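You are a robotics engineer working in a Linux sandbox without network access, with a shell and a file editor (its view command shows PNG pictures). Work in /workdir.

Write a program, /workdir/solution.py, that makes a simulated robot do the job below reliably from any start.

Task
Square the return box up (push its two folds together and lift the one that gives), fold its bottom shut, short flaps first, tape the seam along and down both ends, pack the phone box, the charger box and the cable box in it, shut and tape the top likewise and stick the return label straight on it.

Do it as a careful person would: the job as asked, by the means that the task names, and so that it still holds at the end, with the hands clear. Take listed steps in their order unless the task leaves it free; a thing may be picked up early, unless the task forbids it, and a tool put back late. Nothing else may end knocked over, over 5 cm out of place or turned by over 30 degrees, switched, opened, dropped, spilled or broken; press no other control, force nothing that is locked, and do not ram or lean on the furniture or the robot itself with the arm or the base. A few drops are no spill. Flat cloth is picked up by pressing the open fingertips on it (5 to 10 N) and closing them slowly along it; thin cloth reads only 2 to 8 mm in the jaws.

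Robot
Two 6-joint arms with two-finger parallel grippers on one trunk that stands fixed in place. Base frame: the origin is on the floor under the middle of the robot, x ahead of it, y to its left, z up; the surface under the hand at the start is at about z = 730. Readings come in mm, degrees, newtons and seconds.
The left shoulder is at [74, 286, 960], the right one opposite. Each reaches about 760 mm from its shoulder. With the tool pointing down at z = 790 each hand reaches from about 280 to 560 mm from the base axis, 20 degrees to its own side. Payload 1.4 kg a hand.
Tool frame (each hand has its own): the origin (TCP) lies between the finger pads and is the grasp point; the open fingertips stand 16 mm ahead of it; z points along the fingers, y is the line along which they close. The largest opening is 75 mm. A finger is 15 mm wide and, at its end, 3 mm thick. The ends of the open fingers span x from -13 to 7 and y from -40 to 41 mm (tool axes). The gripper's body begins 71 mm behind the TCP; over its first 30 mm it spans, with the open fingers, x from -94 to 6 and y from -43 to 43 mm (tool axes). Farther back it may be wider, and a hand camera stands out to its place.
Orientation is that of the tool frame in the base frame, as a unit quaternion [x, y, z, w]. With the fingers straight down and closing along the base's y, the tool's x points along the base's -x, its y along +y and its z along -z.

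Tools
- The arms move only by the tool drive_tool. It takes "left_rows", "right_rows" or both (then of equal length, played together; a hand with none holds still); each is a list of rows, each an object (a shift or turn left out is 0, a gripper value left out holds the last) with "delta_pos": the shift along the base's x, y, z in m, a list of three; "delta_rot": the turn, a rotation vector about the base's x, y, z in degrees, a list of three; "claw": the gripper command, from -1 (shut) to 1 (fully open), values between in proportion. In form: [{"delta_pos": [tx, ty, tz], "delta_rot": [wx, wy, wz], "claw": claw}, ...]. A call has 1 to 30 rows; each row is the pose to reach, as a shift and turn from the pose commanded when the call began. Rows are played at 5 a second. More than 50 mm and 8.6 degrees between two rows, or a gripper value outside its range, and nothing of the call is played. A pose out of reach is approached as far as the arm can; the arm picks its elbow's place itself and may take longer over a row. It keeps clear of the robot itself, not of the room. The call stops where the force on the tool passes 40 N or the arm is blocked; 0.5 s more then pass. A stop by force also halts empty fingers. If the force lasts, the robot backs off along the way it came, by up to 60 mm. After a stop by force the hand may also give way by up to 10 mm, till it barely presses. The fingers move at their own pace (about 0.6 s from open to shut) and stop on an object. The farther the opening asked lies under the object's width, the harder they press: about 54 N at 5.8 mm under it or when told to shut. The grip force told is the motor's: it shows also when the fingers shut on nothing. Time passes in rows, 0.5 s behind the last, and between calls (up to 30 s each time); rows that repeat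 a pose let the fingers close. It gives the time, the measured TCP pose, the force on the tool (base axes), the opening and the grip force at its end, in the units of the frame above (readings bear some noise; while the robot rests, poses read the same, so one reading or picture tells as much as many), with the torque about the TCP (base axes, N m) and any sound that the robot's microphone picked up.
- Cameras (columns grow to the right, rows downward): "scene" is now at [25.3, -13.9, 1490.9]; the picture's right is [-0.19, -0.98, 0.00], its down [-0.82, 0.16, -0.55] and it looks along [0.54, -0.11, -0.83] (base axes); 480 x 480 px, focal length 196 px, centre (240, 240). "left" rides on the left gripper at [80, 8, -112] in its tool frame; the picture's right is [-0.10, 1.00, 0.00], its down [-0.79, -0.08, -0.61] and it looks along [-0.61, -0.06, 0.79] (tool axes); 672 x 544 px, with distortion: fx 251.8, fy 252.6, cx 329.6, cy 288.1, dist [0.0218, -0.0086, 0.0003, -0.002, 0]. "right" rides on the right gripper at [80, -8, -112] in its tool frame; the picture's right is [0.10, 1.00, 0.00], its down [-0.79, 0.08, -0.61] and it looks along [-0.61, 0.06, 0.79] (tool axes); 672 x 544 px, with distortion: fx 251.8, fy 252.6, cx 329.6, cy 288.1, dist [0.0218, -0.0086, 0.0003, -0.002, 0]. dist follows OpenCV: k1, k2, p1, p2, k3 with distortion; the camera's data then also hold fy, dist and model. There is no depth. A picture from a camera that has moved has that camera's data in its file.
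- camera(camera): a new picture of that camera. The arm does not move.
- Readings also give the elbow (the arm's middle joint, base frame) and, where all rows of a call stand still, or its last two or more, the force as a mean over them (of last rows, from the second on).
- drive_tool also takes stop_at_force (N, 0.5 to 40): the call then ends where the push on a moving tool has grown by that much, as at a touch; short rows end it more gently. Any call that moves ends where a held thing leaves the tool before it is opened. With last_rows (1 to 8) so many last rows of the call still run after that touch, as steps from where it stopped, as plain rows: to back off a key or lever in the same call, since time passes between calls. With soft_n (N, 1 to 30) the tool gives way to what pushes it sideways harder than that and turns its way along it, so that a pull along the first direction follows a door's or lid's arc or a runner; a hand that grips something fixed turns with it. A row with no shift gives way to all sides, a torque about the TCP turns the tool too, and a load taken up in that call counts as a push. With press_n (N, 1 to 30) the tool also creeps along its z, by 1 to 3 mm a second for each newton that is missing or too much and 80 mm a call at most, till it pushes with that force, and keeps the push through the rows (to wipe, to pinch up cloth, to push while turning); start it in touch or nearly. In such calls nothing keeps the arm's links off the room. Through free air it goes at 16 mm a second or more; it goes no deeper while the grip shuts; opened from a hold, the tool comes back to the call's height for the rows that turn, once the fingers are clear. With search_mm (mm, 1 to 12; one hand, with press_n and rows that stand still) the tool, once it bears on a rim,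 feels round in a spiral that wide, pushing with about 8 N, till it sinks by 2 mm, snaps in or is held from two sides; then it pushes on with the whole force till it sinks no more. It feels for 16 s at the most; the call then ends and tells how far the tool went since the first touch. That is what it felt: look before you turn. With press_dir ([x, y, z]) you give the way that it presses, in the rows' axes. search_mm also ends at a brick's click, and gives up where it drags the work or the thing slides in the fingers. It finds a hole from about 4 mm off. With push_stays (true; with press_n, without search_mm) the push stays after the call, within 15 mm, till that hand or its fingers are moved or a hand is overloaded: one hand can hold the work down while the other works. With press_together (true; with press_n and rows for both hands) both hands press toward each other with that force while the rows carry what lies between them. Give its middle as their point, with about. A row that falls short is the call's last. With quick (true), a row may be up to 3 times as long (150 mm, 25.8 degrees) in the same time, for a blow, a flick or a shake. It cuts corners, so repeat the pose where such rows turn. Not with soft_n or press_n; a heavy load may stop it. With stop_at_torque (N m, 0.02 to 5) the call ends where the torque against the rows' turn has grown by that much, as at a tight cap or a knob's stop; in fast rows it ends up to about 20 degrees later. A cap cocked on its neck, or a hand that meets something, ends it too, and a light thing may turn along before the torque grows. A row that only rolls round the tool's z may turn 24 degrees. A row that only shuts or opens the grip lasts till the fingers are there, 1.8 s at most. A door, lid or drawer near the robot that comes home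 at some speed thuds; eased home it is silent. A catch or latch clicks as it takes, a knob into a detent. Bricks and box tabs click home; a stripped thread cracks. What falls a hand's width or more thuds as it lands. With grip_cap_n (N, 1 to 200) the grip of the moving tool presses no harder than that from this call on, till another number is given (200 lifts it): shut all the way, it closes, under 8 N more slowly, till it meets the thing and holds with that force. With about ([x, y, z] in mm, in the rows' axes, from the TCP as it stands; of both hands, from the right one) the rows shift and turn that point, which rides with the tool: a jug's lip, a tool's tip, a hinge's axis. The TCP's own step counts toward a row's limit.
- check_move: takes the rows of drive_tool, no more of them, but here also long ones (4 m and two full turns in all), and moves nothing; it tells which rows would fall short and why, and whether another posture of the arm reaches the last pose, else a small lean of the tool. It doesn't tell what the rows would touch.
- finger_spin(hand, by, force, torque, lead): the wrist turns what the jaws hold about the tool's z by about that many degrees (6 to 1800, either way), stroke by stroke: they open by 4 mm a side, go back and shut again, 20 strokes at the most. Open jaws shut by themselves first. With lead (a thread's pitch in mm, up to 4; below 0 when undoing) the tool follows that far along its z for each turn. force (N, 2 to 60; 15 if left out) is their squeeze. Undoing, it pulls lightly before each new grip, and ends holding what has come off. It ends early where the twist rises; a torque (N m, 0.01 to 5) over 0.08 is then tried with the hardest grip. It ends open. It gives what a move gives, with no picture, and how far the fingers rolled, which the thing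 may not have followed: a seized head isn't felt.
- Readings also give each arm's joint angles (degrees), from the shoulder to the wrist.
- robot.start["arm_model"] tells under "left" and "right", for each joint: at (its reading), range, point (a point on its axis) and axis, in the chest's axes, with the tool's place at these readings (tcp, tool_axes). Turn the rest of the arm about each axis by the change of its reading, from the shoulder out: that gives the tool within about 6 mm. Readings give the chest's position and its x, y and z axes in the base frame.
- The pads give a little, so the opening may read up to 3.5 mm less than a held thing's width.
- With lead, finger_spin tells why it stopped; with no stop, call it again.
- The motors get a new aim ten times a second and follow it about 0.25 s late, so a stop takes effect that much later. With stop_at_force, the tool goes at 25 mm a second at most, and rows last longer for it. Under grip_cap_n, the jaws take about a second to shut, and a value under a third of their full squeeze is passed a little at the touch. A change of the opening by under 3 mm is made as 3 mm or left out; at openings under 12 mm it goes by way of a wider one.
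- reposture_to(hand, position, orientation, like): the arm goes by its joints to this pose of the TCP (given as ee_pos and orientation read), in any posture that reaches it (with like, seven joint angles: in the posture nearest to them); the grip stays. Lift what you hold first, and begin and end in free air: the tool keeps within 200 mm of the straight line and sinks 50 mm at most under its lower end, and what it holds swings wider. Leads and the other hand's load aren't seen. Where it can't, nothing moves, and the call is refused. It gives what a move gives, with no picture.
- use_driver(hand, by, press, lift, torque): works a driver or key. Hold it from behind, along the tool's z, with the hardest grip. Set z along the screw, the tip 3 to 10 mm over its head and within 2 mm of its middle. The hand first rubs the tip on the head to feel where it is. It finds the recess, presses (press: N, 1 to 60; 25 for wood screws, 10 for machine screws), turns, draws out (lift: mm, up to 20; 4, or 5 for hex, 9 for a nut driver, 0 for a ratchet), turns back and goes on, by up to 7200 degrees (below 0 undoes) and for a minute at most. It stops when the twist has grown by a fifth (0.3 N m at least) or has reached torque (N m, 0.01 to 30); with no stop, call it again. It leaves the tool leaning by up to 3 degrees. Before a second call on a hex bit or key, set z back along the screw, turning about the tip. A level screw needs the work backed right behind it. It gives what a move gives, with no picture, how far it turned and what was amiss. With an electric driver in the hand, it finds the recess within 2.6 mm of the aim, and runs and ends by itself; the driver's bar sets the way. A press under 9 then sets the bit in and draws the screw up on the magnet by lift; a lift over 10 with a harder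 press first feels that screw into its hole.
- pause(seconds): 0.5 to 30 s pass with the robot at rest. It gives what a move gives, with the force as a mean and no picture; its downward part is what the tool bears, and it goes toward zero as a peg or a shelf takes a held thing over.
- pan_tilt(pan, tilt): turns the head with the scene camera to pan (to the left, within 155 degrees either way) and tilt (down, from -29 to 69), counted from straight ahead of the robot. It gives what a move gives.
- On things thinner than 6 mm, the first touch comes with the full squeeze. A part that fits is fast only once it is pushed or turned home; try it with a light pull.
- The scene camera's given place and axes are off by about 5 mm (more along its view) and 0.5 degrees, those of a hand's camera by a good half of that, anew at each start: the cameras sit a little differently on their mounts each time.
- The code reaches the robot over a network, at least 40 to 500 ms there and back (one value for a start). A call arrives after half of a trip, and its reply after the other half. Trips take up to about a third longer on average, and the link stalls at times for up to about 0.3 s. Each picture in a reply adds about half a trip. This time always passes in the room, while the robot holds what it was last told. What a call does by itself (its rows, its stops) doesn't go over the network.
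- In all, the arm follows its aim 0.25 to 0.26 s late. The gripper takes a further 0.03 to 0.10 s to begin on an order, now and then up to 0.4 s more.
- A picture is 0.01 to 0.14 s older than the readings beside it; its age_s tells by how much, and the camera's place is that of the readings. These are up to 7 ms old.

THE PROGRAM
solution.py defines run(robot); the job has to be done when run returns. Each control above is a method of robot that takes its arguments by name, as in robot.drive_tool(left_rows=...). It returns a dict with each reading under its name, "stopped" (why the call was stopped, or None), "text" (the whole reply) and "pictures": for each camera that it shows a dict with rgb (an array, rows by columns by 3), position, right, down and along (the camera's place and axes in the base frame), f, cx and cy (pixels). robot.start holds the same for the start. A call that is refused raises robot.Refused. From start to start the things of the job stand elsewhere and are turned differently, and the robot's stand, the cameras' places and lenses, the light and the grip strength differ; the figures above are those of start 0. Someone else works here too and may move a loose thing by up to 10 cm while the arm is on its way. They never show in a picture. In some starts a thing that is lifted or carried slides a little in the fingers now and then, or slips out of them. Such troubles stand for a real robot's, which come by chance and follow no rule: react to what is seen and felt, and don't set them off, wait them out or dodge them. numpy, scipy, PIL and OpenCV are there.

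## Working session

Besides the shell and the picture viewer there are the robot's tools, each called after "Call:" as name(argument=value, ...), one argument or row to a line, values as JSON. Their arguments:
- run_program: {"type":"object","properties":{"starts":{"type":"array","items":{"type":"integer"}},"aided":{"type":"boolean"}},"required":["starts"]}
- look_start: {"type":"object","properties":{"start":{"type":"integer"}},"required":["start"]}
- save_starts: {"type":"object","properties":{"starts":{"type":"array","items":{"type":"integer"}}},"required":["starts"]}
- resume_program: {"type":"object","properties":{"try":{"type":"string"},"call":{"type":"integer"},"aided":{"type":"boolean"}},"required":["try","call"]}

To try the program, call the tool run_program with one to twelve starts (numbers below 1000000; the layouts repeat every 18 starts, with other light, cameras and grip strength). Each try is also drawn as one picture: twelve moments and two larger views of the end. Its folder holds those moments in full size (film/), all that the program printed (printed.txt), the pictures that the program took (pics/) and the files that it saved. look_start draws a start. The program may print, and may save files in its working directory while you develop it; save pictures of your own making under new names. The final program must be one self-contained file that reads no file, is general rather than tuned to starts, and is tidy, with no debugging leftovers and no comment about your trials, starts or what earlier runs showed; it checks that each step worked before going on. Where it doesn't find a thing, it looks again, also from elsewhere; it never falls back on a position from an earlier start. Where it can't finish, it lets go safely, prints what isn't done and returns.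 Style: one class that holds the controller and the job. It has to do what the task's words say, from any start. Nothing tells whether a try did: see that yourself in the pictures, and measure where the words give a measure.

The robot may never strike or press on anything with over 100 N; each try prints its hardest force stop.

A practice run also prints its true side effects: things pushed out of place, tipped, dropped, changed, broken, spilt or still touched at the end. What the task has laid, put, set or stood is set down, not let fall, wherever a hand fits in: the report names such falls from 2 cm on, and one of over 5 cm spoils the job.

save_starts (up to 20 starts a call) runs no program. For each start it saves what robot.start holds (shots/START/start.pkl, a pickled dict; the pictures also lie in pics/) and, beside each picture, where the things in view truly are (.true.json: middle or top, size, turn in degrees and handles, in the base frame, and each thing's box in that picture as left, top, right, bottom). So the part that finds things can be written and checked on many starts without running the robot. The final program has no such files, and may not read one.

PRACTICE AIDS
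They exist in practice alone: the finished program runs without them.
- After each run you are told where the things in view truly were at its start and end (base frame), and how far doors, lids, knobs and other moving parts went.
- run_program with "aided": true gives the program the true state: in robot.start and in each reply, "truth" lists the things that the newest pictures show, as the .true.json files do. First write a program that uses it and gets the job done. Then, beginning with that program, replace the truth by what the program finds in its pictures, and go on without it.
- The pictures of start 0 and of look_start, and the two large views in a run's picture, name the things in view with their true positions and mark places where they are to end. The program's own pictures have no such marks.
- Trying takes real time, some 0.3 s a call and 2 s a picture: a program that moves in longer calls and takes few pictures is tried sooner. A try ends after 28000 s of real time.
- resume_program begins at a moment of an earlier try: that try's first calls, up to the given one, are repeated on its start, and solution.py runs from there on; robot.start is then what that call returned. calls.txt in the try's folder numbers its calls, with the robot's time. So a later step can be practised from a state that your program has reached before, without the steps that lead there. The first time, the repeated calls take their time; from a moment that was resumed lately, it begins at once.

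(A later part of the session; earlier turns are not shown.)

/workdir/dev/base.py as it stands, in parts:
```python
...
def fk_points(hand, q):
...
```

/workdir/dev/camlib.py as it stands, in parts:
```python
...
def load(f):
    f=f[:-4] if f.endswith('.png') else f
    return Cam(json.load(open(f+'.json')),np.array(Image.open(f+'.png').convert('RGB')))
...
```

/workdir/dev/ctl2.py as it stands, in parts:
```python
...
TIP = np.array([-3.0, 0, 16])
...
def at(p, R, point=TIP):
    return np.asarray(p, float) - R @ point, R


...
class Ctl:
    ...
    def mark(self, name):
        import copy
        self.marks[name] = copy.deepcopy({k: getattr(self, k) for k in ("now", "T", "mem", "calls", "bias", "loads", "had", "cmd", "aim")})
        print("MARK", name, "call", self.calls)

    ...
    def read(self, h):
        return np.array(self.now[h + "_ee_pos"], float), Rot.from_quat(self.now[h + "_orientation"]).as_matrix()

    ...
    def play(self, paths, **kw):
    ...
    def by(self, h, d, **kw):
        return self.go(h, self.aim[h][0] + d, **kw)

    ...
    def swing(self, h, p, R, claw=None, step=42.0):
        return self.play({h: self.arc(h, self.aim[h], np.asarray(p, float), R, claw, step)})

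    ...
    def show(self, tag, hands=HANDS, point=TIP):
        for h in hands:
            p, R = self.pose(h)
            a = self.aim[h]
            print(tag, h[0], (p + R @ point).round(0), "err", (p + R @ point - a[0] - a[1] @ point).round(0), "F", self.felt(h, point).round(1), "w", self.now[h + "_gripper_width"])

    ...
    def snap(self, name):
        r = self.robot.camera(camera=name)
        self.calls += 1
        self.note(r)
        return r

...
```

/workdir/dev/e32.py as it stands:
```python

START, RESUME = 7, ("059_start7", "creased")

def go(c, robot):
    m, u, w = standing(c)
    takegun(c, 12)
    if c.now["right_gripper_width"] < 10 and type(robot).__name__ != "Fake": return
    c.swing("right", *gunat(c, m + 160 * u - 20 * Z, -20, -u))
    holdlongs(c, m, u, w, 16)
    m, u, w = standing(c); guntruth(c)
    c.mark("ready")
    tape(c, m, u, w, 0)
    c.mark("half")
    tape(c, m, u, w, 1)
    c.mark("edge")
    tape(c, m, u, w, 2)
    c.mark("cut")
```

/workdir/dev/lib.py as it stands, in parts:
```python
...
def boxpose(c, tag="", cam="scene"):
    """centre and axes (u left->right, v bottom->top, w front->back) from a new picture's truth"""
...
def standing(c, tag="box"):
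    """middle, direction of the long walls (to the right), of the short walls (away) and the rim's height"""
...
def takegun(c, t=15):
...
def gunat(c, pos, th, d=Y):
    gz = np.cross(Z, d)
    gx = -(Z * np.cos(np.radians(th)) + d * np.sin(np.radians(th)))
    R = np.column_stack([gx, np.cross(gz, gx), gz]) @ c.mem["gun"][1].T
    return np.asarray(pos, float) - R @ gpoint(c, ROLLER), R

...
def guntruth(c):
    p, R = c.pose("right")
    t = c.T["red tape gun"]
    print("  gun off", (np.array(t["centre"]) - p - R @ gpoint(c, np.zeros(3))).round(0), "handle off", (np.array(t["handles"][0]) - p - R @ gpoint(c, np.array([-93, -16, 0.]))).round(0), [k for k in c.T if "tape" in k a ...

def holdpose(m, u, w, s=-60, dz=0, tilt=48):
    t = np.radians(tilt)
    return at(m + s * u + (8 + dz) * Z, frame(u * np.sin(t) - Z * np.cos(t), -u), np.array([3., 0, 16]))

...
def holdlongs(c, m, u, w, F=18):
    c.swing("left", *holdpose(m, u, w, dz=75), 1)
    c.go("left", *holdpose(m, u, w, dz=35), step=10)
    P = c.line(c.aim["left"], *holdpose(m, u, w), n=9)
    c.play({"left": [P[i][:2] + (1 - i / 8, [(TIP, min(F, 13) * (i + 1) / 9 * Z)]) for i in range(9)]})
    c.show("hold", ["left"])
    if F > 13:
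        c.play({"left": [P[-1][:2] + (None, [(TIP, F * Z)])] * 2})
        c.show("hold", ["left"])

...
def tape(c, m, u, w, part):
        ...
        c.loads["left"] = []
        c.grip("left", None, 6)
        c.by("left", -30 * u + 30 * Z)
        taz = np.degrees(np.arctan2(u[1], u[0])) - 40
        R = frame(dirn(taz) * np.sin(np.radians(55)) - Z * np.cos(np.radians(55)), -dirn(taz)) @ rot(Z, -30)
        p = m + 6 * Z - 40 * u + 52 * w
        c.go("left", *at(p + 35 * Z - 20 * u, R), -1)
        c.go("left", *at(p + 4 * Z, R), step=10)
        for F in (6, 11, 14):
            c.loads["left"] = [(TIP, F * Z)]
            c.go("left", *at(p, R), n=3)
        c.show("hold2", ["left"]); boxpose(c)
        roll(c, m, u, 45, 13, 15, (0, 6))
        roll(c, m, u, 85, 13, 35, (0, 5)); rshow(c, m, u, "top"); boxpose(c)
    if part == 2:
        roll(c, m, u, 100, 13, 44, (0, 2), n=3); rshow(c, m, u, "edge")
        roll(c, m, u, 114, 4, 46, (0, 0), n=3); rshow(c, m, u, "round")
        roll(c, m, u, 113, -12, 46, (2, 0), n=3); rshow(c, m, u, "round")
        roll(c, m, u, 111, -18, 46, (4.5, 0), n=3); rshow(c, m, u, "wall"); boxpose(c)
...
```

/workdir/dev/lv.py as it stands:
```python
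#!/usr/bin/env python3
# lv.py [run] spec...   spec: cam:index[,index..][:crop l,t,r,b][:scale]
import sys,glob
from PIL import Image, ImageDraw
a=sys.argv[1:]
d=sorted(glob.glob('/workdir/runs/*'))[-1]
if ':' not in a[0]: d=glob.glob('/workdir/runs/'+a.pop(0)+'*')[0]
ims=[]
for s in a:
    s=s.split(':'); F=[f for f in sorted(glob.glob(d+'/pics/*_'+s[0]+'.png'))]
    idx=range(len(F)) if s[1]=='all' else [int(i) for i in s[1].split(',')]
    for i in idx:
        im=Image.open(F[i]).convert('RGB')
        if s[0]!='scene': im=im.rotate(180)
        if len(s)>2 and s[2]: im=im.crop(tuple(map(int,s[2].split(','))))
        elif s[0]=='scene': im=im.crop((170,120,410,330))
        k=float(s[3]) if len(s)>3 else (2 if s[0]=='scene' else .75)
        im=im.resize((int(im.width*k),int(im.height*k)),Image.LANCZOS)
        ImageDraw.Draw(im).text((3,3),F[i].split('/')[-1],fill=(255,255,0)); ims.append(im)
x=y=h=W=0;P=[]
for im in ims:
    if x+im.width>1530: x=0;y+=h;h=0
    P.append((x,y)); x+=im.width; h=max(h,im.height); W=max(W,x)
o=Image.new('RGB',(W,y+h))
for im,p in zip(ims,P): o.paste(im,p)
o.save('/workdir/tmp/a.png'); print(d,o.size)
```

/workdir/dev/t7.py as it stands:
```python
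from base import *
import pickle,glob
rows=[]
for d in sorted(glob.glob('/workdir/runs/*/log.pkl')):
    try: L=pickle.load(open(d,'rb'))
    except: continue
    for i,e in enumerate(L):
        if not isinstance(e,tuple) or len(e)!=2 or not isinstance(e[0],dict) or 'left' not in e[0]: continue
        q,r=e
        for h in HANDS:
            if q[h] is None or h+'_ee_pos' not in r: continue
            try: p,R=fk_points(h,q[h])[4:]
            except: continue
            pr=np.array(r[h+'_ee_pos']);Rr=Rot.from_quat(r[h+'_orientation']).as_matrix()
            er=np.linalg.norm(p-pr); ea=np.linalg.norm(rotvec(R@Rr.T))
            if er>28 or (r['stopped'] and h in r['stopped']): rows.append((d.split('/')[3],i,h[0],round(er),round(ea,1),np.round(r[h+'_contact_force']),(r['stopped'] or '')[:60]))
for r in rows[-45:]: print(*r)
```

```bash
cd /workdir/dev; python3 t7.py >/dev/null; sed -i 's/for r in rows\[-45:\]: print(\*r)/for r in [r for r in rows if r[3]>70]: print(*r)/' t7.py; python3 t7.py; tail -30 ../runs/061_start7/calls.txt | cut -c1-220 | tail -4
```

```text
011_start7 35 r 71 14.9 [ -1. -19.   3.] 
011_start7 36 r 97 20.8 [  0. -23.   7.] 
011_start7 37 r 118 25.0 [ -2. -26.   5.] 
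012_start7 7 l 87 19.3 [ 3. 26. -1.] 
015_start7 37 r 97 20.4 [ -2. -25.   9.] 
015_start7 38 r 143 30.1 [  5. -26.  11.] 
016_start7 32 l 76 16.7 [ 4. 21. -1.] 
016_start7 32 r 71 16.9 [ -0. -22.   1.] 
016_start7 76 l 81 18.5 [-4. 21.  0.] 
016_start7 76 r 75 18.3 [ -3. -18.   2.] 
024_start7 9 r 85 3.8 [-0.  0.  1.] 
024_start7 10 r 84 3.9 [ 0.  0. -1.] 
024_start7 11 r 83 4.1 [-2. -4. -1.] 
024_start7 12 r 83 4.3 [-1. -2. -2.] 
024_start7 13 r 82 4.0 [-2. -2. -3.] 
024_start7 14 r 83 4.2 [1. 1. 1.] 
024_start7 15 r 83 4.3 [ 1.  2. -2.] 
024_start7 16 r 82 4.1 [1. 0. 3.] 
024_start7 17 r 83 4.2 [-0.  1.  0.] 
024_start7 18 r 85 3.9 [-2.  1. -2.] 
024_start7 19 r 81 4.0 [-1.  1. -3.] 
027_start7 14 l 79 10.5 [ 2. -2.  2.] 
027_start7 15 l 76 10.5 [-3.  2. -2.] 
029_start7 30 r 82 0.4 [1. 1. 0.] 
029_start7 31 r 82 0.4 [ 1. -0. -0.] 
029_start7 32 r 83 0.3 [-1. -5. -2.] 
029_start7 33 r 82 0.5 [-2. -2. -2.] 
029_start7 34 r 82 0.5 [-2. -2. -2.] 
029_start7 35 r 81 0.3 [-4. -3. -2.] 
029_start7 36 r 82 0.2 [4. 2. 1.] 
029_start7 37 r 82 0.5 [2. 1. 1.] 
029_start7 38 r 82 0.5 [ 0. -0. -1.] 
037_start7 18 r 83 17.6 [ 9. -2.  6.] 
039_start7 7 l 74 14.7 [-11.   4.   1.] 
039_start7 7 r 75 17.9 [12. -2.  2.] 
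039_start7 8 l 93 18.6 [-12.   2.   1.] 
039_start7 8 r 93 22.0 [14. -2.  2.] 
040_start7 22 l 77 13.7 [-1.  0. 10.] 
040_start7 23 l 78 13.7 [-1. -0. 10.] 
040_start7 24 l 78 13.7 [ 0. -1. 10.] 
040_start7 25 l 78 13.7 [-1.  0. 11.] 
040_start7 26 l 78 13.7 [-0.  0. 10.] 
040_start7 27 l 78 13.7 [ 0. -0. 11.] 
041_start7 0 l 119 21.4 [ 1. -2.  5.] 
041_start7 0 r 115 1.0 [ 0. -1.  0.] 
041_start7 1 l 119 21.4 [ 1. -1.  6.] 
041_start7 1 r 110 0.7 [-1.  1.  3.] 
041_start7 2 l 119 21.4 [ 2. -3.  5.] 
041_start7 2 r 115 0.2 [ 1. -1.  2.] 
041_start7 3 l 119 21.4 [ 2. -0.  5.] 
041_start7 3 r 111 1.1 [-0.  0.  0.] 
041_start7 4 l 119 21.4 [ 1. -2.  6.] 
041_start7 4 r 115 0.4 [ 0. -0. -2.] 
041_start7 5 l 119 21.4 [ 1. -1.  5.] 
041_start7 5 r 116 0.4 [ 0.  0. -2.] 
041_start7 6 l 119 21.4 [ 1. -2.  5.] 
041_start7 6 r 112 0.6 [-0. -0. -1.] 
041_start7 7 l 119 21.4 [ 2. -1.  6.] 
041_start7 7 r 112 0.5 [ 2. -2.  1.] 
041_start7 8 l 118 21.4 [ 1. -1.  6.] 
041_start7 8 r 116 0.6 [-0. -1. -1.] 
041_start7 9 l 118 21.3 [ 1. -1.  6.] 
041_start7 9 r 113 0.6 [-1. -1. -1.] 
042_start7 7 l 103 18.1 [-0.  1. 14.] 
042_start7 8 l 103 18.1 [-1.  1. 15.] 
042_start7 9 l 104 18.4 [ 1.  1. 15.] 
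042_start7 10 l 104 18.4 [-1.  1. 15.] 
042_start7 11 l 104 18.6 [-0.  0. 15.] 
042_start7 12 l 105 18.7 [ 0.  0. 15.] 
042_start7 13 l 104 18.6 [-1.  0. 15.] 
042_start7 14 l 104 18.5 [-1. -0. 16.] 
042_start7 15 l 104 18.6 [-0.  0. 14.] 
042_start7 16 l 107 19.3 [ 0.  0. 15.] 
043_start7 0 l 130 23.5 [-2.  1. 18.] 
043_start7 1 l 130 23.4 [-1.  1. 18.] 
043_start7 2 l 130 23.4 [-1.  1. 18.] 
043_start7 3 l 130 23.4 [-2.  2. 18.] 
043_start7 4 l 130 23.4 [-2.  1. 19.] 
043_start7 5 l 130 23.4 [-2.  1. 18.] 
043_start7 6 l 130 23.4 [-2.  1. 19.] 
043_start7 7 l 130 23.4 [-1.  1. 19.] 
043_start7 8 l 130 23.4 [-2.  1. 18.] 
043_start7 9 l 130 23.4 [-2.  1. 19.] 
043_start7 10 l 130 23.5 [-1.  1. 18.] 
058_start7 13 l 76 15.9 [-3. -1.  6.] 
059_start7 25 l 182 33.2 [ 0. -1.  2.] stopped in row 8 (left hand): the arm was blocked (hand on s
060_start7 8 l 96 17.0 [-2.  3. 11.] 
060_start7 9 l 182 33.6 [ 0. -0.  3.] stopped in row 3 (left hand): the arm was blocked (hand on s
061_start7 7 l 145 26.6 [0. 0. 3.] stopped in row 9 (left hand): the arm was blocked (hand on s
144 271.5 s drive_tool
145 273.6 s drive_tool
146 275.4 s drive_tool
147 278.5 s drive_tool
```

```bash
cd /workdir/dev; cat > t8.py <<'E'
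from base import *
import pickle,glob
for run,idx,h in (('011',(35,36,37),'right'),('015',(37,38),'right'),('016',(32,76),'left'),('039',(8,),'right'),('041',(0,),'left'),('042',(6,7),'left'),('043',(0,),'left'),('059',(24,25),'left'),('060',(7,8,9),'left'),('061',(6,7),'left')):
    L=pickle.load(open(glob.glob('/workdir/runs/%s*/log.pkl'%run)[0],'rb'))
    for i in idx:
        q,r=L[i]
        j=np.delete(r[h+'_joint angles'],2)
        print(run,i,'cmd',q[h].round(0),'d',(q[h]-j).round(1),r['time'],np.round(r[h+'_torque'],1),(r['stopped'] or '')[:18])
E
python3 t8.py
```

```text
011 35 cmd [ 13.  28. 105.  34.  56.  17.] d [  4.8   0.7  -0.4  -3.8 -13.9   4.4] 82.6 [-0.1 -0.1  0.1] 
011 36 cmd [ 19.  30. 102.  32.  58.  24.] d [  6.2   1.7  -1.   -6.  -19.1   5.8] 85.0 [-0.2 -0.1  0.1] 
011 37 cmd [24. 33. 99. 29. 59. 29.] d [  6.8   1.4  -1.8  -9.  -22.4   7.1] 87.1 [-0.4 -0.1  0.1] 
015 37 cmd [ 10.  29. 105.  33.  44.  15.] d [  7.5   2.1   1.2   0.2 -16.9   5.7] 84.8 [-0.3  0.   0.1] 
015 38 cmd [ 17.  31. 105.  25.  46.  25.] d [  9.1   3.7   3.    8.6 -19.7   5.1] 87.0 [-0.3 -0.2 -0. ] 
016 32 cmd [ 19.  51. 101.  12.  31.  20.] d [  5.5  -0.1  -1.4  -3.4 -15.    3.6] 120.2 [ 0.3 -0.1 -0.1] 
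016 76 cmd [ 26.  44. 112. -13.  37.  33.] d [  4.7  -1.3  -2.6  -9.7 -12.5   3.4] 191.6 [ 0.3 -0.   0.1] 
039 8 cmd [  9.  18.  97.  66.  51. -81.] d [ 1.7  0.   3.4 16.6 -3.9  2.9] 347.9 [ 0.1  0.  -0.1] 
041 0 cmd [ 42.  39.  90.  31.  63. -34.] d [-0.2  6.7  3.8 10.5  4.4 -0.1] 404.2 [-0.1 -0.   0. ] 
042 6 cmd [ 42.  32.  80.  28.  58. -34.] d [-0.1  0.7  0.5 -0.  -0.4 -0.5] 399.5 [ 0.1  0.1 -0.1] 
042 7 cmd [ 42.  39.  90.  31.  63. -34.] d [-0.1  5.6  3.6  8.9  3.7 -0.9] 401.9 [-0.1  0.1  0. ] 
043 0 cmd [ 42.  41.  91.  33.  65. -34.] d [-0.2  7.   4.6 11.8  5.2 -1.1] 403.8 [-0.1  0.2 -0. ] 
059 24 cmd [49. 28. 90. 13. 85. -5.] d [-0.3  0.9  0.6  0.5 -0.7 -0.1] 274.8 [ 0.  0. -0.] 
059 25 cmd [ 49.  37. 100.  23.  86.  -5.] d [-0.2  7.4  6.3 19.6  0.1 -0.6] 277.8 [ 0. -0.  0.] stopped in row 8 (
060 7 cmd [49. 31. 93. 16. 85. -5.] d [-0.3  2.5  2.2  4.7 -0.1 -0.3] 276.7 [-0.  0. -0.] 
060 8 cmd [49. 34. 97. 20. 85. -5.] d [-0.3  4.3  3.2  9.4 -0.8 -0. ] 278.1 [-0.1 -0.1 -0. ] 
060 9 cmd [ 49.  37. 100.  23.  86.  -5.] d [-0.1  7.7  5.5 20.4  0.2 -0.6] 280.0 [-0.1 -0.   0. ] stopped in row 3 (
061 6 cmd [49. 28. 90. 13. 85. -5.] d [-0.4  0.8  0.7  0.5 -0.8 -0.2] 275.4 [ 0.1  0.1 -0. ] 
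061 7 cmd [49. 35. 98. 18. 85. -5.] d [-0.3  6.1  3.9 16.5 -0.5 -0.5] 278.5 [-0.  -0.1  0. ] stopped in row 9 (
```

```bash
cd /workdir/dev; python3 - <<'E'
s=open('lib.py').read()
s=s.replace('''min(F, 13) * (i + 1) / 9 * Z)]) for i in range(9)]})
    c.show("hold", ["left"])
    if F > 13:
        c.play({"left": [P[-1][:2] + (None, [(TIP, F * Z)])] * 2})
        c.show("hold", ["left"])''','''8 * (i + 1) / 9 * Z)]) for i in range(9)]})
    c.show("hold", ["left"])
    for f in np.linspace(8, F, 3)[1:]:
        c.play({"left": [P[-1][:2] + (None, [(TIP, f * Z)])]})
    c.show("hold", ["left"])''')
s=s.replace('''        for F in (6, 11, 14):
            c.loads["left"] = [(TIP, F * Z)]
            c.go("left", *at(p, R), n=3)''','''        for F in (4, 8, 12, 16):
            c.play({"left": [at(p, R) + (None, [(TIP, F * Z)])]})''')
open('lib.py','w').write(s)
E
./mk e32.py
```

```text
calls 40 OK
```

Call:
resume_program(
  try="059_start7",
  call=138,
  aided=true,
)

```text
start 7: the program ran to its end; ended at 281 s after 11 calls; force stops 0; side effects: wc carton left bottom is still touched; wc carton back bottom is still touched; wc gun is still touched; picture: runs/062_start7/film.png
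truly, at the start (base frame, mm): return box middle [505.0, -211.0, 732.0], turned -106.0 degrees; phone box middle [645.0, 193.0, 745.0], turned 156.0 degrees; return box inside top [467.0, -199.0, 803.0], turned -106.0 degrees; charger box middle [359.0, 53.0, 747.0], turned -37.0 degrees; cable box middle [525.0, 16.0, 743.0], turned -146.0 degrees; return label middle [647.0, 22.0, 805.0], turned -92.0 degrees; return box front bottom flap middle [427.0, -188.0, 732.0], turned to 0.0 degrees (shut 90.0, open 0.0); return box left bottom flap middle [438.0, -165.0, 738.0], turned to 0.0 degrees (shut 90.0, open 0.0); return box back bottom flap middle [388.0, -322.0, 741.0], turned to 0.0 degrees (shut 90.0, open 0.0); return box left wall middle [512.0, -187.0, 738.0], turned to 2.0 degrees (shut 90.0, open 0.0); return box back wall middle [466.0, -345.0, 741.0], turned to 178.0 degrees (shut 90.0, open 0.0); return box left top flap middle [587.0, -209.0, 738.0], turned to 0.0 degrees (shut 90.0, open 0.0); return box front top flap middle [583.0, -234.0, 732.0], turned to 0.0 degrees (shut 90.0, open 0.0); return box back top flap middle [544.0, -368.0, 741.0], turned to 0.0 degrees (shut 90.0, open 0.0); label feeder middle [673.0, 21.0, 767.0], turned -92.0 degrees
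truly, at the end (base frame, mm): return box middle [386.0, -243.0, 846.0], turned -49.0 degrees; phone box middle [645.0, 193.0, 745.0], turned 156.0 degrees; return box inside top [440.0, -196.0, 886.0], turned -49.0 degrees; charger box middle [302.0, 298.0, 747.0], turned 0.0 degrees; return label middle [647.0, 22.0, 805.0], turned -92.0 degrees; return box left bottom flap middle [400.0, -150.0, 891.0], turned to 85.7 degrees (shut 90.0, open 0.0); red tape gun middle [583.0, -381.0, 969.0], turned 126.0 degrees; return box left wall middle [377.0, -123.0, 846.0], turned to 89.7 degrees (shut 90.0, open 0.0); return box back bottom flap middle [480.0, -162.0, 922.0], turned to 33.5 degrees (shut 90.0, open 0.0); return box back wall middle [495.0, -150.0, 846.0], turned to 90.3 degrees (shut 90.0, open 0.0); return box front bottom flap middle [403.0, -229.0, 920.0], turned to 38.4 degrees (shut 90.0, open 0.0); return box left top flap middle [377.0, -123.0, 769.0], turned to 0.0 degrees (shut 90.0, open 0.0); return box right bottom flap middle [481.0, -243.0, 891.0], turned to 85.1 degrees (shut 90.0, open 0.0); return box back top flap middle [496.0, -149.0, 765.0], turned to -1.4 degrees (shut 90.0, open 0.0); return box front top flap middle [387.0, -243.0, 765.0], turned to 1.5 degrees (shut 90.0, open 0.0); return box right top flap middle [504.0, -270.0, 769.0], turned to 0.1 degrees (shut 90.0, open 0.0)
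truly, parts that move: return box front bottom flap turns from 90 (shut) to 0 (open) degrees: 0 at the start, 0 to 38.4 on the way, 38.4 at the end; return box left bottom flap turns from 90 (shut) to 0 (open) degrees: 0 at the start, 0 to 92 on the way, 85.7 at the end; return box back bottom flap turns from 90 (shut) to 0 (open) degrees: 0 at the start, 0 to 41.3 on the way, 33.5 at the end; return box left wall turns from 90 (shut) to 0 (open) degrees: 2 at the start, 2 to 89.8 on the way, 89.7 at the end; return box back wall turns from 90 (shut) to 0 (open) degrees: 178 at the start, 90.2 to 178 on the way, 90.3 at the end; return box left top flap turns from 90 (shut) to 0 (open) degrees: 0 at the start, 0 to 0 on the way, 0 at the end; return box front top flap turns from 90 (shut) to 0 (open) degrees: 0 at the start, 0 to 1.5 on the way, 1.5 at the end; return box back top flap turns from 90 (shut) to 0 (open) degrees: 0 at the start, -5 to 0.6 on the way, -1.4 at the end
box #139 [ 451. -168.  846.] u az -57 el -0 v [-0.  0. -1.] walls 90 90 90 bot lrfb 86 86 37 41 top 0 ? 1 1
hold l [ 430. -113.  910.] err [9. 8. 9.] F [-0.7  4.6 11.2] w 37.2
ERR STOPPED stopped in row 1 (left hand): the arm was blocked (hand on something outside); the commanded pose is now the measured one [326, 810, 647, 236]
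```

```bash
cd /workdir/runs/062_start7; ls film pics; tail -12 calls.txt
```

```text
film:
00_255s.png
01_255s.png
02_255s.png
03_255s.png
04_255s.png
05_256s.png
06_256s.png
07_271s.png
08_271s.png
09_271s.png
10_281s.png
11_281s.png

pics:
179_scene.json
179_scene.png
180_scene.json
180_scene.png
138 255.4 s camera
139 255.8 s camera
140 259.9 s drive_tool
141 261.5 s drive_tool
142 263.3 s drive_tool
143 266.1 s drive_tool
144 271.5 s drive_tool
145 273.6 s drive_tool
146 275.4 s drive_tool
147 278.0 s drive_tool
148 278.9 s drive_tool
149 280.4 s drive_tool
```

View /workdir/runs/062_start7/film.png

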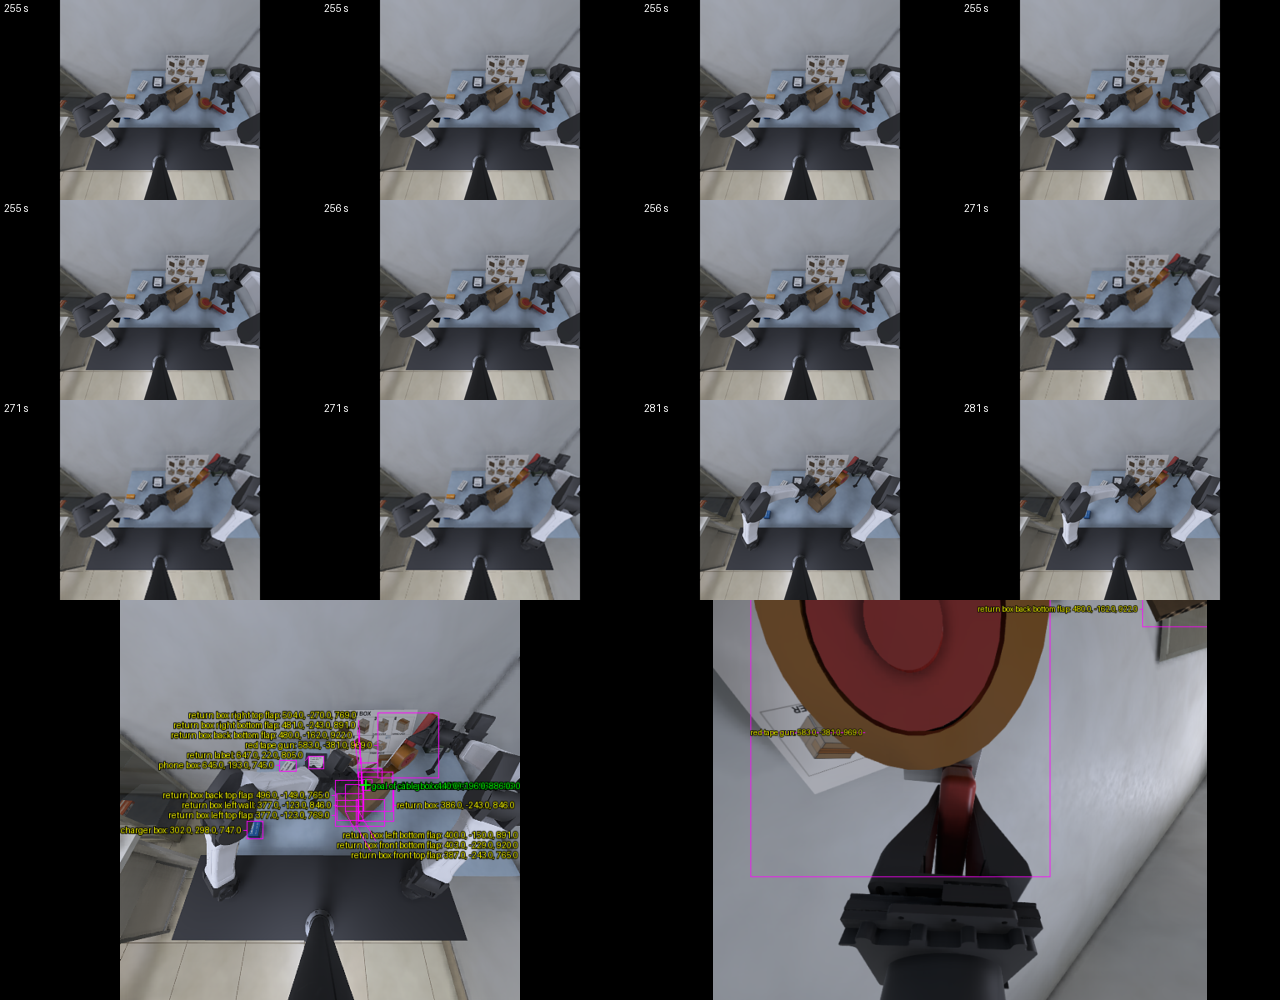

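```bash
cd /workdir/dev; cat > e33.py <<'E'
START, RESUME = 7, ("059_start7", "creased")

def go(c, robot):
    m, u, w = standing(c)
    takegun(c, 12)
    c.swing("right", *gunat(c, m + 160 * u - 20 * Z, -20, -u))
    boxpose(c, "gun")
    c.mark("gun")
    c.swing("left", *holdpose(m, u, w, dz=75), 1); boxpose(c, "swung"); c.snap("left")
    c.go("left", *holdpose(m, u, w, dz=50), step=10); boxpose(c, "50"); c.snap("left")
    c.go("left", *holdpose(m, u, w, dz=35), step=10); boxpose(c, "35"); c.snap("left")
E
./mk e33.py
```

```text
calls 8 OK
```

Call:
resume_program(
  try="059_start7",
  call=138,
  aided=true,
)

```text
start 7: the program ran to its end; ended at 279 s after 16 calls; force stops 0; side effects: wc carton front bottom is still touched; wc gun is still touched; picture: runs/063_start7/film.png
truly, at the start (base frame, mm): return box middle [505.0, -211.0, 732.0], turned -106.0 degrees; phone box middle [645.0, 193.0, 745.0], turned 156.0 degrees; return box inside top [467.0, -199.0, 803.0], turned -106.0 degrees; charger box middle [359.0, 53.0, 747.0], turned -37.0 degrees; cable box middle [525.0, 16.0, 743.0], turned -146.0 degrees; return label middle [647.0, 22.0, 805.0], turned -92.0 degrees; return box front bottom flap middle [427.0, -188.0, 732.0], turned to 0.0 degrees (shut 90.0, open 0.0); return box left bottom flap middle [438.0, -165.0, 738.0], turned to 0.0 degrees (shut 90.0, open 0.0); return box back bottom flap middle [388.0, -322.0, 741.0], turned to 0.0 degrees (shut 90.0, open 0.0); return box left wall middle [512.0, -187.0, 738.0], turned to 2.0 degrees (shut 90.0, open 0.0); return box back wall middle [466.0, -345.0, 741.0], turned to 178.0 degrees (shut 90.0, open 0.0); return box left top flap middle [587.0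, -209.0, 738.0], turned to 0.0 degrees (shut 90.0, open 0.0); return box front top flap middle [583.0, -234.0, 732.0], turned to 0.0 degrees (shut 90.0, open 0.0); return box back top flap middle [544.0, -368.0, 741.0], turned to 0.0 degrees (shut 90.0, open 0.0); label feeder middle [673.0, 21.0, 767.0], turned -92.0 degrees
truly, at the end (base frame, mm): return box middle [399.0, -227.0, 846.0], turned -52.0 degrees; phone box middle [645.0, 193.0, 745.0], turned 156.0 degrees; return box inside top [456.0, -183.0, 886.0], turned -52.0 degrees; charger box middle [302.0, 298.0, 747.0], turned 0.0 degrees; return label middle [647.0, 22.0, 805.0], turned -92.0 degrees; return box left bottom flap middle [418.0, -135.0, 891.0], turned to 86.3 degrees (shut 90.0, open 0.0); red tape gun middle [591.0, -380.0, 987.0], turned 113.0 degrees; return box back bottom flap middle [494.0, -153.0, 919.0], turned to 40.5 degrees (shut 90.0, open 0.0); return box front bottom flap middle [419.0, -211.0, 917.0], turned to 44.9 degrees (shut 90.0, open 0.0); return box left wall middle [396.0, -107.0, 846.0], turned to 89.8 degrees (shut 90.0, open 0.0); return box back wall middle [513.0, -139.0, 846.0], turned to 90.2 degrees (shut 90.0, open 0.0); return box right bottom flap middle [494.0, -231.0, 891.0], turned to 86.1 degrees (shut 90.0, open 0.0); return box left top flap middle [396.0, -107.0, 769.0], turned to 0.0 degrees (shut 90.0, open 0.0); return box right wall middle [516.0, -259.0, 846.0], turned to 89.8 degrees (shut 90.0, open 0.0); return box front top flap middle [400.0, -227.0, 765.0], turned to 1.1 degrees (shut 90.0, open 0.0); box leaflet middle [776.0, -274.0, 863.0], turned -89.0 degrees
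truly, parts that move: return box front bottom flap turns from 90 (shut) to 0 (open) degrees: 0 at the start, 0 to 44.9 on the way, 44.9 at the end; return box left bottom flap turns from 90 (shut) to 0 (open) degrees: 0 at the start, 0 to 86.3 on the way, 86.3 at the end; return box back bottom flap turns from 90 (shut) to 0 (open) degrees: 0 at the start, 0 to 41.3 on the way, 40.5 at the end; return box left wall turns from 90 (shut) to 0 (open) degrees: 2 at the start, 2 to 89.9 on the way, 89.8 at the end; return box back wall turns from 90 (shut) to 0 (open) degrees: 178 at the start, 90.1 to 178 on the way, 90.2 at the end; return box left top flap turns from 90 (shut) to 0 (open) degrees: 0 at the start, 0 to 0 on the way, 0 at the end; return box front top flap turns from 90 (shut) to 0 (open) degrees: 0 at the start, 0 to 1.1 on the way, 1.1 at the end; return box back top flap turns from 90 (shut) to 0 (open) degrees: 0 at the start, 0 to 0.6 on the way, 0.6 at the end
box #139 [ 451. -168.  846.] u az -57 el -0 v [-0.  0. -1.] walls 90 90 90 bot lrfb 86 86 37 41 top 0 ? 1 1
gun #145 [ 451. -168.  846.] u az -57 el -0 v [-0.  0. -1.] walls 90 90 ? bot lrfb 86 86 37 41 top 0 ? 1 1
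MARK gun call 145
swung #147 [ 456. -183.  846.] u az -52 el -0 v [ 0.  0. -1.] walls 90 90 90 bot lrfb 86 86 37 41 top 0 0 1 1
50 #150 [ 456. -183.  846.] u az -52 el -0 v [-0. -0. -1.] walls 90 90 90 bot lrfb 86 86 40 40 top 0 0 1 ?
35 #153 [ 456. -183.  846.] u az -52 el -0 v [-0. -0. -1.] walls 90 90 90 bot lrfb 86 86 45 40 top 0 0 1 ?
```

```bash
cd /workdir/dev; ./lv.py left:all::0.72
```

```text
/workdir/runs/063_start7 (1449, 391)
```

View /workdir/tmp/a.png

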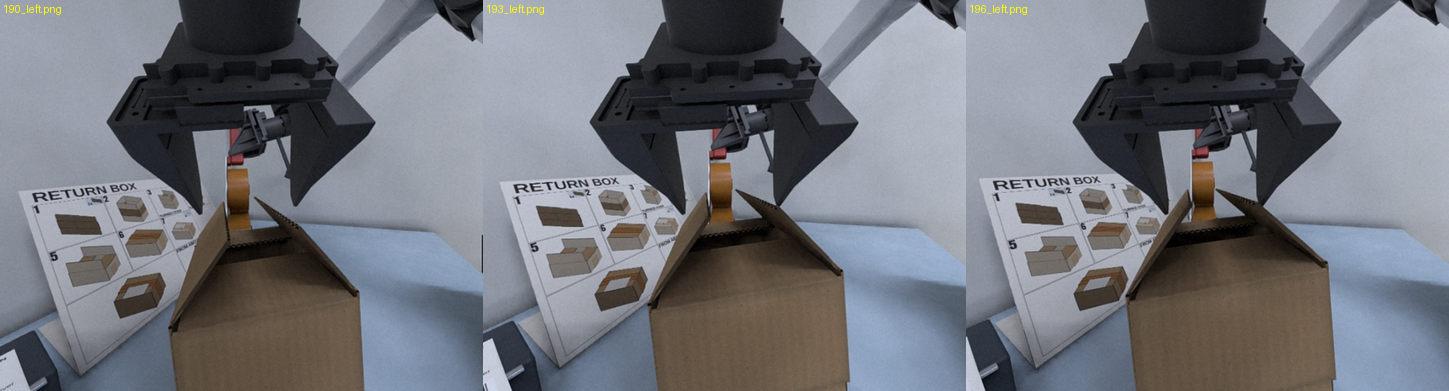

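```bash
cd /workdir/dev; python3 - <<'E'
s=open('lib.py').read()
s=s.replace('''    c.swing("left", *holdpose(m, u, w, dz=75), 1)
''','''    c.by("left", -30 * u + 70 * Z)
    c.swing("left", *holdpose(m, u, w, s=-80, dz=85), 1)
    c.go("left", *holdpose(m, u, w, dz=60), step=20)
''')
open('lib.py','w').write(s)
E
cat > e32.py <<'E'
START, RESUME = 7, ("063_start7", "gun")

def go(c, robot):
    m, u, w = standing(c)
    holdlongs(c, m, u, w, 16)
    m, u, w = standing(c); guntruth(c)
    c.mark("ready")
    tape(c, m, u, w, 0)
    c.mark("half")
    tape(c, m, u, w, 1)
    c.mark("edge")
    tape(c, m, u, w, 2)
    c.mark("cut")
E
./mk e32.py
```

```text
calls 37 OK
```

Call:
resume_program(
  try="063_start7",
  call=145,
  aided=true,
)

```text
start 7: the program ran to its end; ended at 284 s after 8 calls; force stops 0; side effects: wc carton back bottom is still touched; wc carton front bottom is still touched; wc gun is still touched; picture: runs/064_start7/film.png
truly, at the start (base frame, mm): return box middle [505.0, -211.0, 732.0], turned -106.0 degrees; phone box middle [645.0, 193.0, 745.0], turned 156.0 degrees; return box inside top [467.0, -199.0, 803.0], turned -106.0 degrees; charger box middle [359.0, 53.0, 747.0], turned -37.0 degrees; cable box middle [525.0, 16.0, 743.0], turned -146.0 degrees; return label middle [647.0, 22.0, 805.0], turned -92.0 degrees; return box front bottom flap middle [427.0, -188.0, 732.0], turned to 0.0 degrees (shut 90.0, open 0.0); return box left bottom flap middle [438.0, -165.0, 738.0], turned to 0.0 degrees (shut 90.0, open 0.0); return box back bottom flap middle [388.0, -322.0, 741.0], turned to 0.0 degrees (shut 90.0, open 0.0); return box left wall middle [512.0, -187.0, 738.0], turned to 2.0 degrees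 (shut 90.0, open 0.0); return box back wall middle [466.0, -345.0, 741.0], turned to 178.0 degrees (shut 90.0, open 0.0); return box left top flap middle [587.0, -209.0, 738.0], turned to 0.0 degrees (shut 90.0, open 0.0); return box front top flap middle [583.0, -234.0, 732.0], turned to 0.0 degrees (shut 90.0, open 0.0); return box back top flap middle [544.0, -368.0, 741.0], turned to 0.0 degrees (shut 90.0, open 0.0); label feeder middle [673.0, 21.0, 767.0], turned -92.0 degrees
truly, at the end (base frame, mm): return box middle [391.0, -207.0, 846.0], turned -57.0 degrees; phone box middle [645.0, 193.0, 745.0], turned 156.0 degrees; return box inside top [451.0, -168.0, 886.0], turned -57.0 degrees; charger box middle [302.0, 298.0, 747.0], turned 0.0 degrees; return label middle [647.0, 22.0, 805.0], turned -92.0 degrees; return box left bottom flap middle [417.0, -116.0, 889.0], turned to 88.7 degrees (shut 90.0, open 0.0); return box back bottom flap middle [482.0, -147.0, 901.0], turned to 74.8 degrees (shut 90.0, open 0.0); return box front bottom flap middle [420.0, -188.0, 901.0], turned to 75.4 degrees (shut 90.0, open 0.0); red tape gun middle [583.0, -381.0, 969.0], turned 126.0 degrees; return box left wall middle [398.0, -87.0, 846.0], turned to 89.9 degrees (shut 90.0, open 0.0); return box back wall middle [511.0, -128.0, 846.0], turned to 90.1 degrees (shut 90.0, open 0.0); return box right bottom flap middle [485.0, -219.0, 889.0], turned to 88.7 degrees (shut 90.0, open 0.0); return box left top flap middle [398.0, -87.0, 769.0], turned to 0.0 degrees (shut 90.0, open 0.0); return box front top flap middle [392.0, -207.0, 765.0], turned to 1.0 degrees (shut 90.0, open 0.0); return box back top flap middle [511.0, -128.0, 765.0], turned to 0.6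 degrees (shut 90.0, open 0.0); box leaflet middle [776.0, -274.0, 863.0], turned -89.0 degrees
truly, parts that move: return box front bottom flap turns from 90 (shut) to 0 (open) degrees: 0 at the start, 0 to 90.3 on the way, 75.4 at the end; return box left bottom flap turns from 90 (shut) to 0 (open) degrees: 0 at the start, 0 to 90 on the way, 88.7 at the end; return box back bottom flap turns from 90 (shut) to 0 (open) degrees: 0 at the start, 0 to 90.2 on the way, 74.8 at the end; return box left wall turns from 90 (shut) to 0 (open) degrees: 2 at the start, 2 to 89.9 on the way, 89.9 at the end; return box back wall turns from 90 (shut) to 0 (open) degrees: 178 at the start, 90.1 to 178 on the way, 90.1 at the end; return box left top flap turns from 90 (shut) to 0 (open) degrees: 0 at the start, 0 to 0 on the way, 0 at the end; return box front top flap turns from 90 (shut) to 0 (open) degrees: 0 at the start, 0 to 1 on the way, 1 at the end; return box back top flap turns from 90 (shut) to 0 (open) degrees: 0 at the start, 0 to 0.6 on the way, 0.6 at the end
box #146 [ 451. -168.  846.] u az -57 el -0 v [-0.  0. -1.] walls 90 90 ? bot lrfb 86 86 37 41 top 0 ? 1 1
hold l [ 422. -125.  908.] err [ 2. -4.  8.] F [-0.5  1.1  9.1] w 37.2
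ERR STOPPED stopped in row 1 (left hand): the arm was blocked (hand on something outside); the commanded pose is now the measured one [326, 808, 649, 236]
```

```bash
cd /workdir/dev; cat > t8.py <<'E'
from base import *
import pickle,glob
for run,idx,h in (('011',(34,35,36,37),'right'),('015',(36,37,38),'right'),('042',(5,6,7,16),'left'),('043',(0,),'left'),('064',(3,4,5,6),'left')):
    L=pickle.load(open(glob.glob('/workdir/runs/%s*/log.pkl'%run)[0],'rb'))
    for i in idx:
        q,r=L[i]
        j=np.delete(r[h+'_joint angles'],2)
        print(run,i,'cmd',fk_points(h,q[h])[4].round(0),'read',np.round(r[h+'_ee_pos']),'d',(q[h]-j).round(1),r['time'],np.round(r[h+'_contact_force']),(r['stopped'] or '')[:18])
print(L[6][1]['text'])
E
python3 t8.py; ls ../runs/064_start7; grep -n "Ctl" -c ../runs/042_start7/*.py
```

```text
011 34 cmd [ 389. -167.  839.] read [ 392. -201.  826.] d [ 2.6  0.2 -0.5 -0.8 -7.2  1.9] 80.0 [ -3. -10.   2.] 
011 35 cmd [ 394. -116.  860.] read [ 401. -184.  841.] d [  4.8   0.7  -0.4  -3.8 -13.9   4.4] 82.6 [ -1. -19.   3.] 
011 36 cmd [398. -75. 862.] read [ 411. -169.  840.] d [  6.2   1.7  -1.   -6.  -19.1   5.8] 85.0 [  0. -23.   7.] 
011 37 cmd [401. -35. 856.] read [ 413. -149.  825.] d [  6.8   1.4  -1.8  -9.  -22.4   7.1] 87.1 [ -2. -26.   5.] 
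015 36 cmd [ 395. -156.  870.] read [ 411. -212.  857.] d [  5.2   1.3   0.6  -0.6 -10.8   3.4] 82.7 [ -0. -20.   6.] 
015 37 cmd [ 398. -111.  877.] read [ 440. -197.  860.] d [  7.5   2.1   1.2   0.2 -16.9   5.7] 84.8 [ -2. -25.   9.] 
015 38 cmd [399. -65. 866.] read [ 506. -160.  880.] d [  9.1   3.7   3.    8.6 -19.7   5.1] 87.0 [  5. -26.  11.] 
042 5 cmd [ 408. -101.  982.] read [410. -99. 984.] d [ 0.1  0.5 -0.6  0.5 -0.5 -0.2] 397.7 [-5.  4. -3.] 
042 6 cmd [ 408. -100.  942.] read [ 409. -101.  951.] d [-0.1  0.7  0.5 -0.  -0.4 -0.5] 399.5 [-0.  2.  3.] 
042 7 cmd [370. -48. 826.] read [408. -97. 909.] d [-0.1  5.6  3.6  8.9  3.7 -0.9] 401.9 [-0.  1. 14.] 
042 16 cmd [370. -48. 826.] read [ 409. -101.  911.] d [-0.2  5.6  3.5 10.2  4.1 -1. ] 420.4 [ 0.  0. 15.] 
043 0 cmd [358. -31. 807.] read [407. -98. 908.] d [-0.2  7.   4.6 11.8  5.2 -1.1] 403.8 [-2.  1. 18.] 
064 3 cmd [ 409. -114.  944.] read [ 412. -117.  956.] d [-0.2  0.8  0.5  0.4 -0.9 -0.1] 278.2 [ 0. -0.  2.] 
064 4 cmd [381. -81. 851.] read [ 410. -118.  917.] d [-0.4  3.4  2.8  7.6 -0.3 -0.4] 280.8 [-2.  3.  8.] 
064 5 cmd [366. -62. 826.] read [ 408. -114.  911.] d [-0.2  4.8  3.5 10.9  0.2 -0.5] 281.8 [-0.  1. 12.] 
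064 6 cmd [349. -42. 804.] read [ 417. -128.  930.] d [-0.4  6.8  4.7 19.8  0.6 -0.6] 283.5 [ 0. -0.  2.] stopped in row 1 (
time: 283.5
left_ee_pos: [417.3, -128.1, 929.8]
left_orientation: [0.414, 0.783, -0.213, 0.412]
left_contact_force: [0.0, -0.1, 2.3]
left_torque: [0.04, 0.01, -0.02]
left_gripper_width: 37.2
left_gripper_force: 1.0
left_joint angles: [49.0, 29.3, 0.0, 94.5, 1.1, 85.0, -4.1]
left_elbow: [158.0, 187.0, 1190.1]
right_ee_pos: [592.9, -377.4, 1018.9]
right_orientation: [-0.098, 0.776, 0.314, 0.539]
right_contact_force: [0.7, -0.4, -3.3]
right_torque: [-0.02, -0.08, 0.04]
right_gripper_width: 21.9
right_gripper_force: 57.3
right_joint angles: [-23.6, 29.2, 0.0, 89.1, -3.2, 31.5, 1.1]
right_elbow: [196.1, -360.0, 1190.2]
left joints allow a turn about the tool's z of: [110.0, -120.0]
chest position: [0.1, -0.0, 960.0]
chest axes: [[1.0, 0.0, -0.0001], [0.0, 1.0, 0.0001], [0.0001, -0.0001, 1.0]]
head pan, tilt: [-0.2, 60.1]
stops so far: 1
stopped in row 1 (left hand): the arm was blocked (hand on something outside); the commanded pose is now the measured one
calls.txt
film
film.png
log.pkl
marks.pkl
pics
printed.txt
solution.py
2
```

```bash
cd /workdir/dev; python3 - <<'E'
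s=open('lib.py').read()
s=s.replace("for f in np.linspace(8, F, 3)[1:]:","for f in (F,):")
s=s.replace("for F in (4, 8, 12, 16):","for F in (4, 8, 12):")
open('lib.py','w').write(s)
E
sed -i 's/holdlongs(c, m, u, w, 16)/holdlongs(c, m, u, w, 12.5)/' e32.py; ./mk e32.py
```

```text
calls 35 OK
```

Call:
resume_program(
  try="063_start7",
  call=145,
  aided=true,
)

```text
start 7: the program ran to its end; ended at 282 s after 7 calls; force stops 0; side effects: wc carton back bottom is still touched; wc carton front bottom is still touched; wc gun is still touched; picture: runs/065_start7/film.png
truly, at the start (base frame, mm): return box middle [505.0, -211.0, 732.0], turned -106.0 degrees; phone box middle [645.0, 193.0, 745.0], turned 156.0 degrees; return box inside top [467.0, -199.0, 803.0], turned -106.0 degrees; charger box middle [359.0, 53.0, 747.0], turned -37.0 degrees; cable box middle [525.0, 16.0, 743.0], turned -146.0 degrees; return label middle [647.0, 22.0, 805.0], turned -92.0 degrees; return box front bottom flap middle [427.0, -188.0, 732.0], turned to 0.0 degrees (shut 90.0, open 0.0); return box left bottom flap middle [438.0, -165.0, 738.0], turned to 0.0 degrees (shut 90.0, open 0.0); return box back bottom flap middle [388.0, -322.0, 741.0], turned to 0.0 degrees (shut 90.0, open 0.0); return box left wall middle [512.0, -187.0, 738.0], turned to 2.0 degrees (shut 90.0, open 0.0); return box back wall middle [466.0, -345.0, 741.0], turned to 178.0 degrees (shut 90.0, open 0.0); return box left top flap middle [587.0, -209.0, 738.0], turned to 0.0 degrees (shut 90.0, open 0.0); return box front top flap middle [583.0, -234.0, 732.0], turned to 0.0 degrees (shut 90.0, open 0.0); return box back top flap middle [544.0, -368.0, 741.0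], turned to 0.0 degrees (shut 90.0, open 0.0); label feeder middle [673.0, 21.0, 767.0], turned -92.0 degrees
truly, at the end (base frame, mm): return box middle [392.0, -207.0, 846.0], turned -57.0 degrees; phone box middle [645.0, 193.0, 745.0], turned 156.0 degrees; return box inside top [452.0, -168.0, 886.0], turned -57.0 degrees; charger box middle [302.0, 298.0, 747.0], turned 0.0 degrees; return label middle [647.0, 22.0, 805.0], turned -92.0 degrees; return box left bottom flap middle [418.0, -116.0, 889.0], turned to 88.4 degrees (shut 90.0, open 0.0); return box back bottom flap middle [484.0, -147.0, 904.0], turned to 71.0 degrees (shut 90.0, open 0.0); return box front bottom flap middle [420.0, -188.0, 903.0], turned to 71.8 degrees (shut 90.0, open 0.0); red tape gun middle [583.0, -381.0, 969.0], turned 126.0 degrees; return box left wall middle [398.0, -87.0, 846.0], turned to 89.9 degrees (shut 90.0, open 0.0); return box back wall middle [512.0, -128.0, 846.0], turned to 90.1 degrees (shut 90.0, open 0.0); return box right bottom flap middle [485.0, -219.0, 889.0], turned to 88.4 degrees (shut 90.0, open 0.0); return box left top flap middle [398.0, -87.0, 769.0], turned to 0.0 degrees (shut 90.0, open 0.0); return box back top flap middle [511.0, -128.0, 765.0], turned to 0.8 degrees (shut 90.0, open 0.0); return box front top flap middle [392.0, -207.0, 765.0], turned to 0.9 degrees (shut 90.0, open 0.0); box leaflet middle [776.0, -274.0, 863.0], turned -89.0 degrees
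truly, parts that move: return box front bottom flap turns from 90 (shut) to 0 (open) degrees: 0 at the start, 0 to 85.2 on the way, 71.8 at the end; return box left bottom flap turns from 90 (shut) to 0 (open) degrees: 0 at the start, 0 to 89.3 on the way, 88.4 at the end; return box back bottom flap turns from 90 (shut) to 0 (open) degrees: 0 at the start, 0 to 84.8 on the way, 71 at the end; return box left wall turns from 90 (shut) to 0 (open) degrees: 2 at the start, 2 to 89.9 on the way, 89.9 at the end; return box back wall turns from 90 (shut) to 0 (open) degrees: 178 at the start, 90.1 to 178 on the way, 90.1 at the end; return box left top flap turns from 90 (shut) to 0 (open) degrees: 0 at the start, 0 to 0 on the way, 0 at the end; return box front top flap turns from 90 (shut) to 0 (open) degrees: 0 at the start, 0 to 1 on the way, 0.9 at the end; return box back top flap turns from 90 (shut) to 0 (open) degrees: 0 at the start, 0 to 0.8 on the way, 0.8 at the end
box #146 [ 451. -168.  846.] u az -57 el -0 v [-0.  0. -1.] walls 90 90 ? bot lrfb 86 86 37 41 top 0 ? 1 1
hold l [ 423. -125.  909.] err [ 3. -3.  9.] F [-0.7  1.6  9.4] w 37.2
ERR STOPPED stopped in row 1 (left hand): the arm was blocked (hand on something outside); the commanded pose is now the measured one [326, 808, 649, 236]
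```

```bash
cd /workdir/dev; python3 - <<'E'
s=open('lib.py').read()
s=s.replace("for f in (F,):","for f in np.linspace(8, F, 5)[1:]:")
s=s.replace("for F in (4, 8, 12):","for F in np.linspace(0, 16, 8)[1:]:")
open('lib.py','w').write(s)
E
sed -i 's/holdlongs(c, m, u, w, 12.5)/holdlongs(c, m, u, w, 16)/' e32.py; ./mk e32.py
```

```text
calls 42 OK
```

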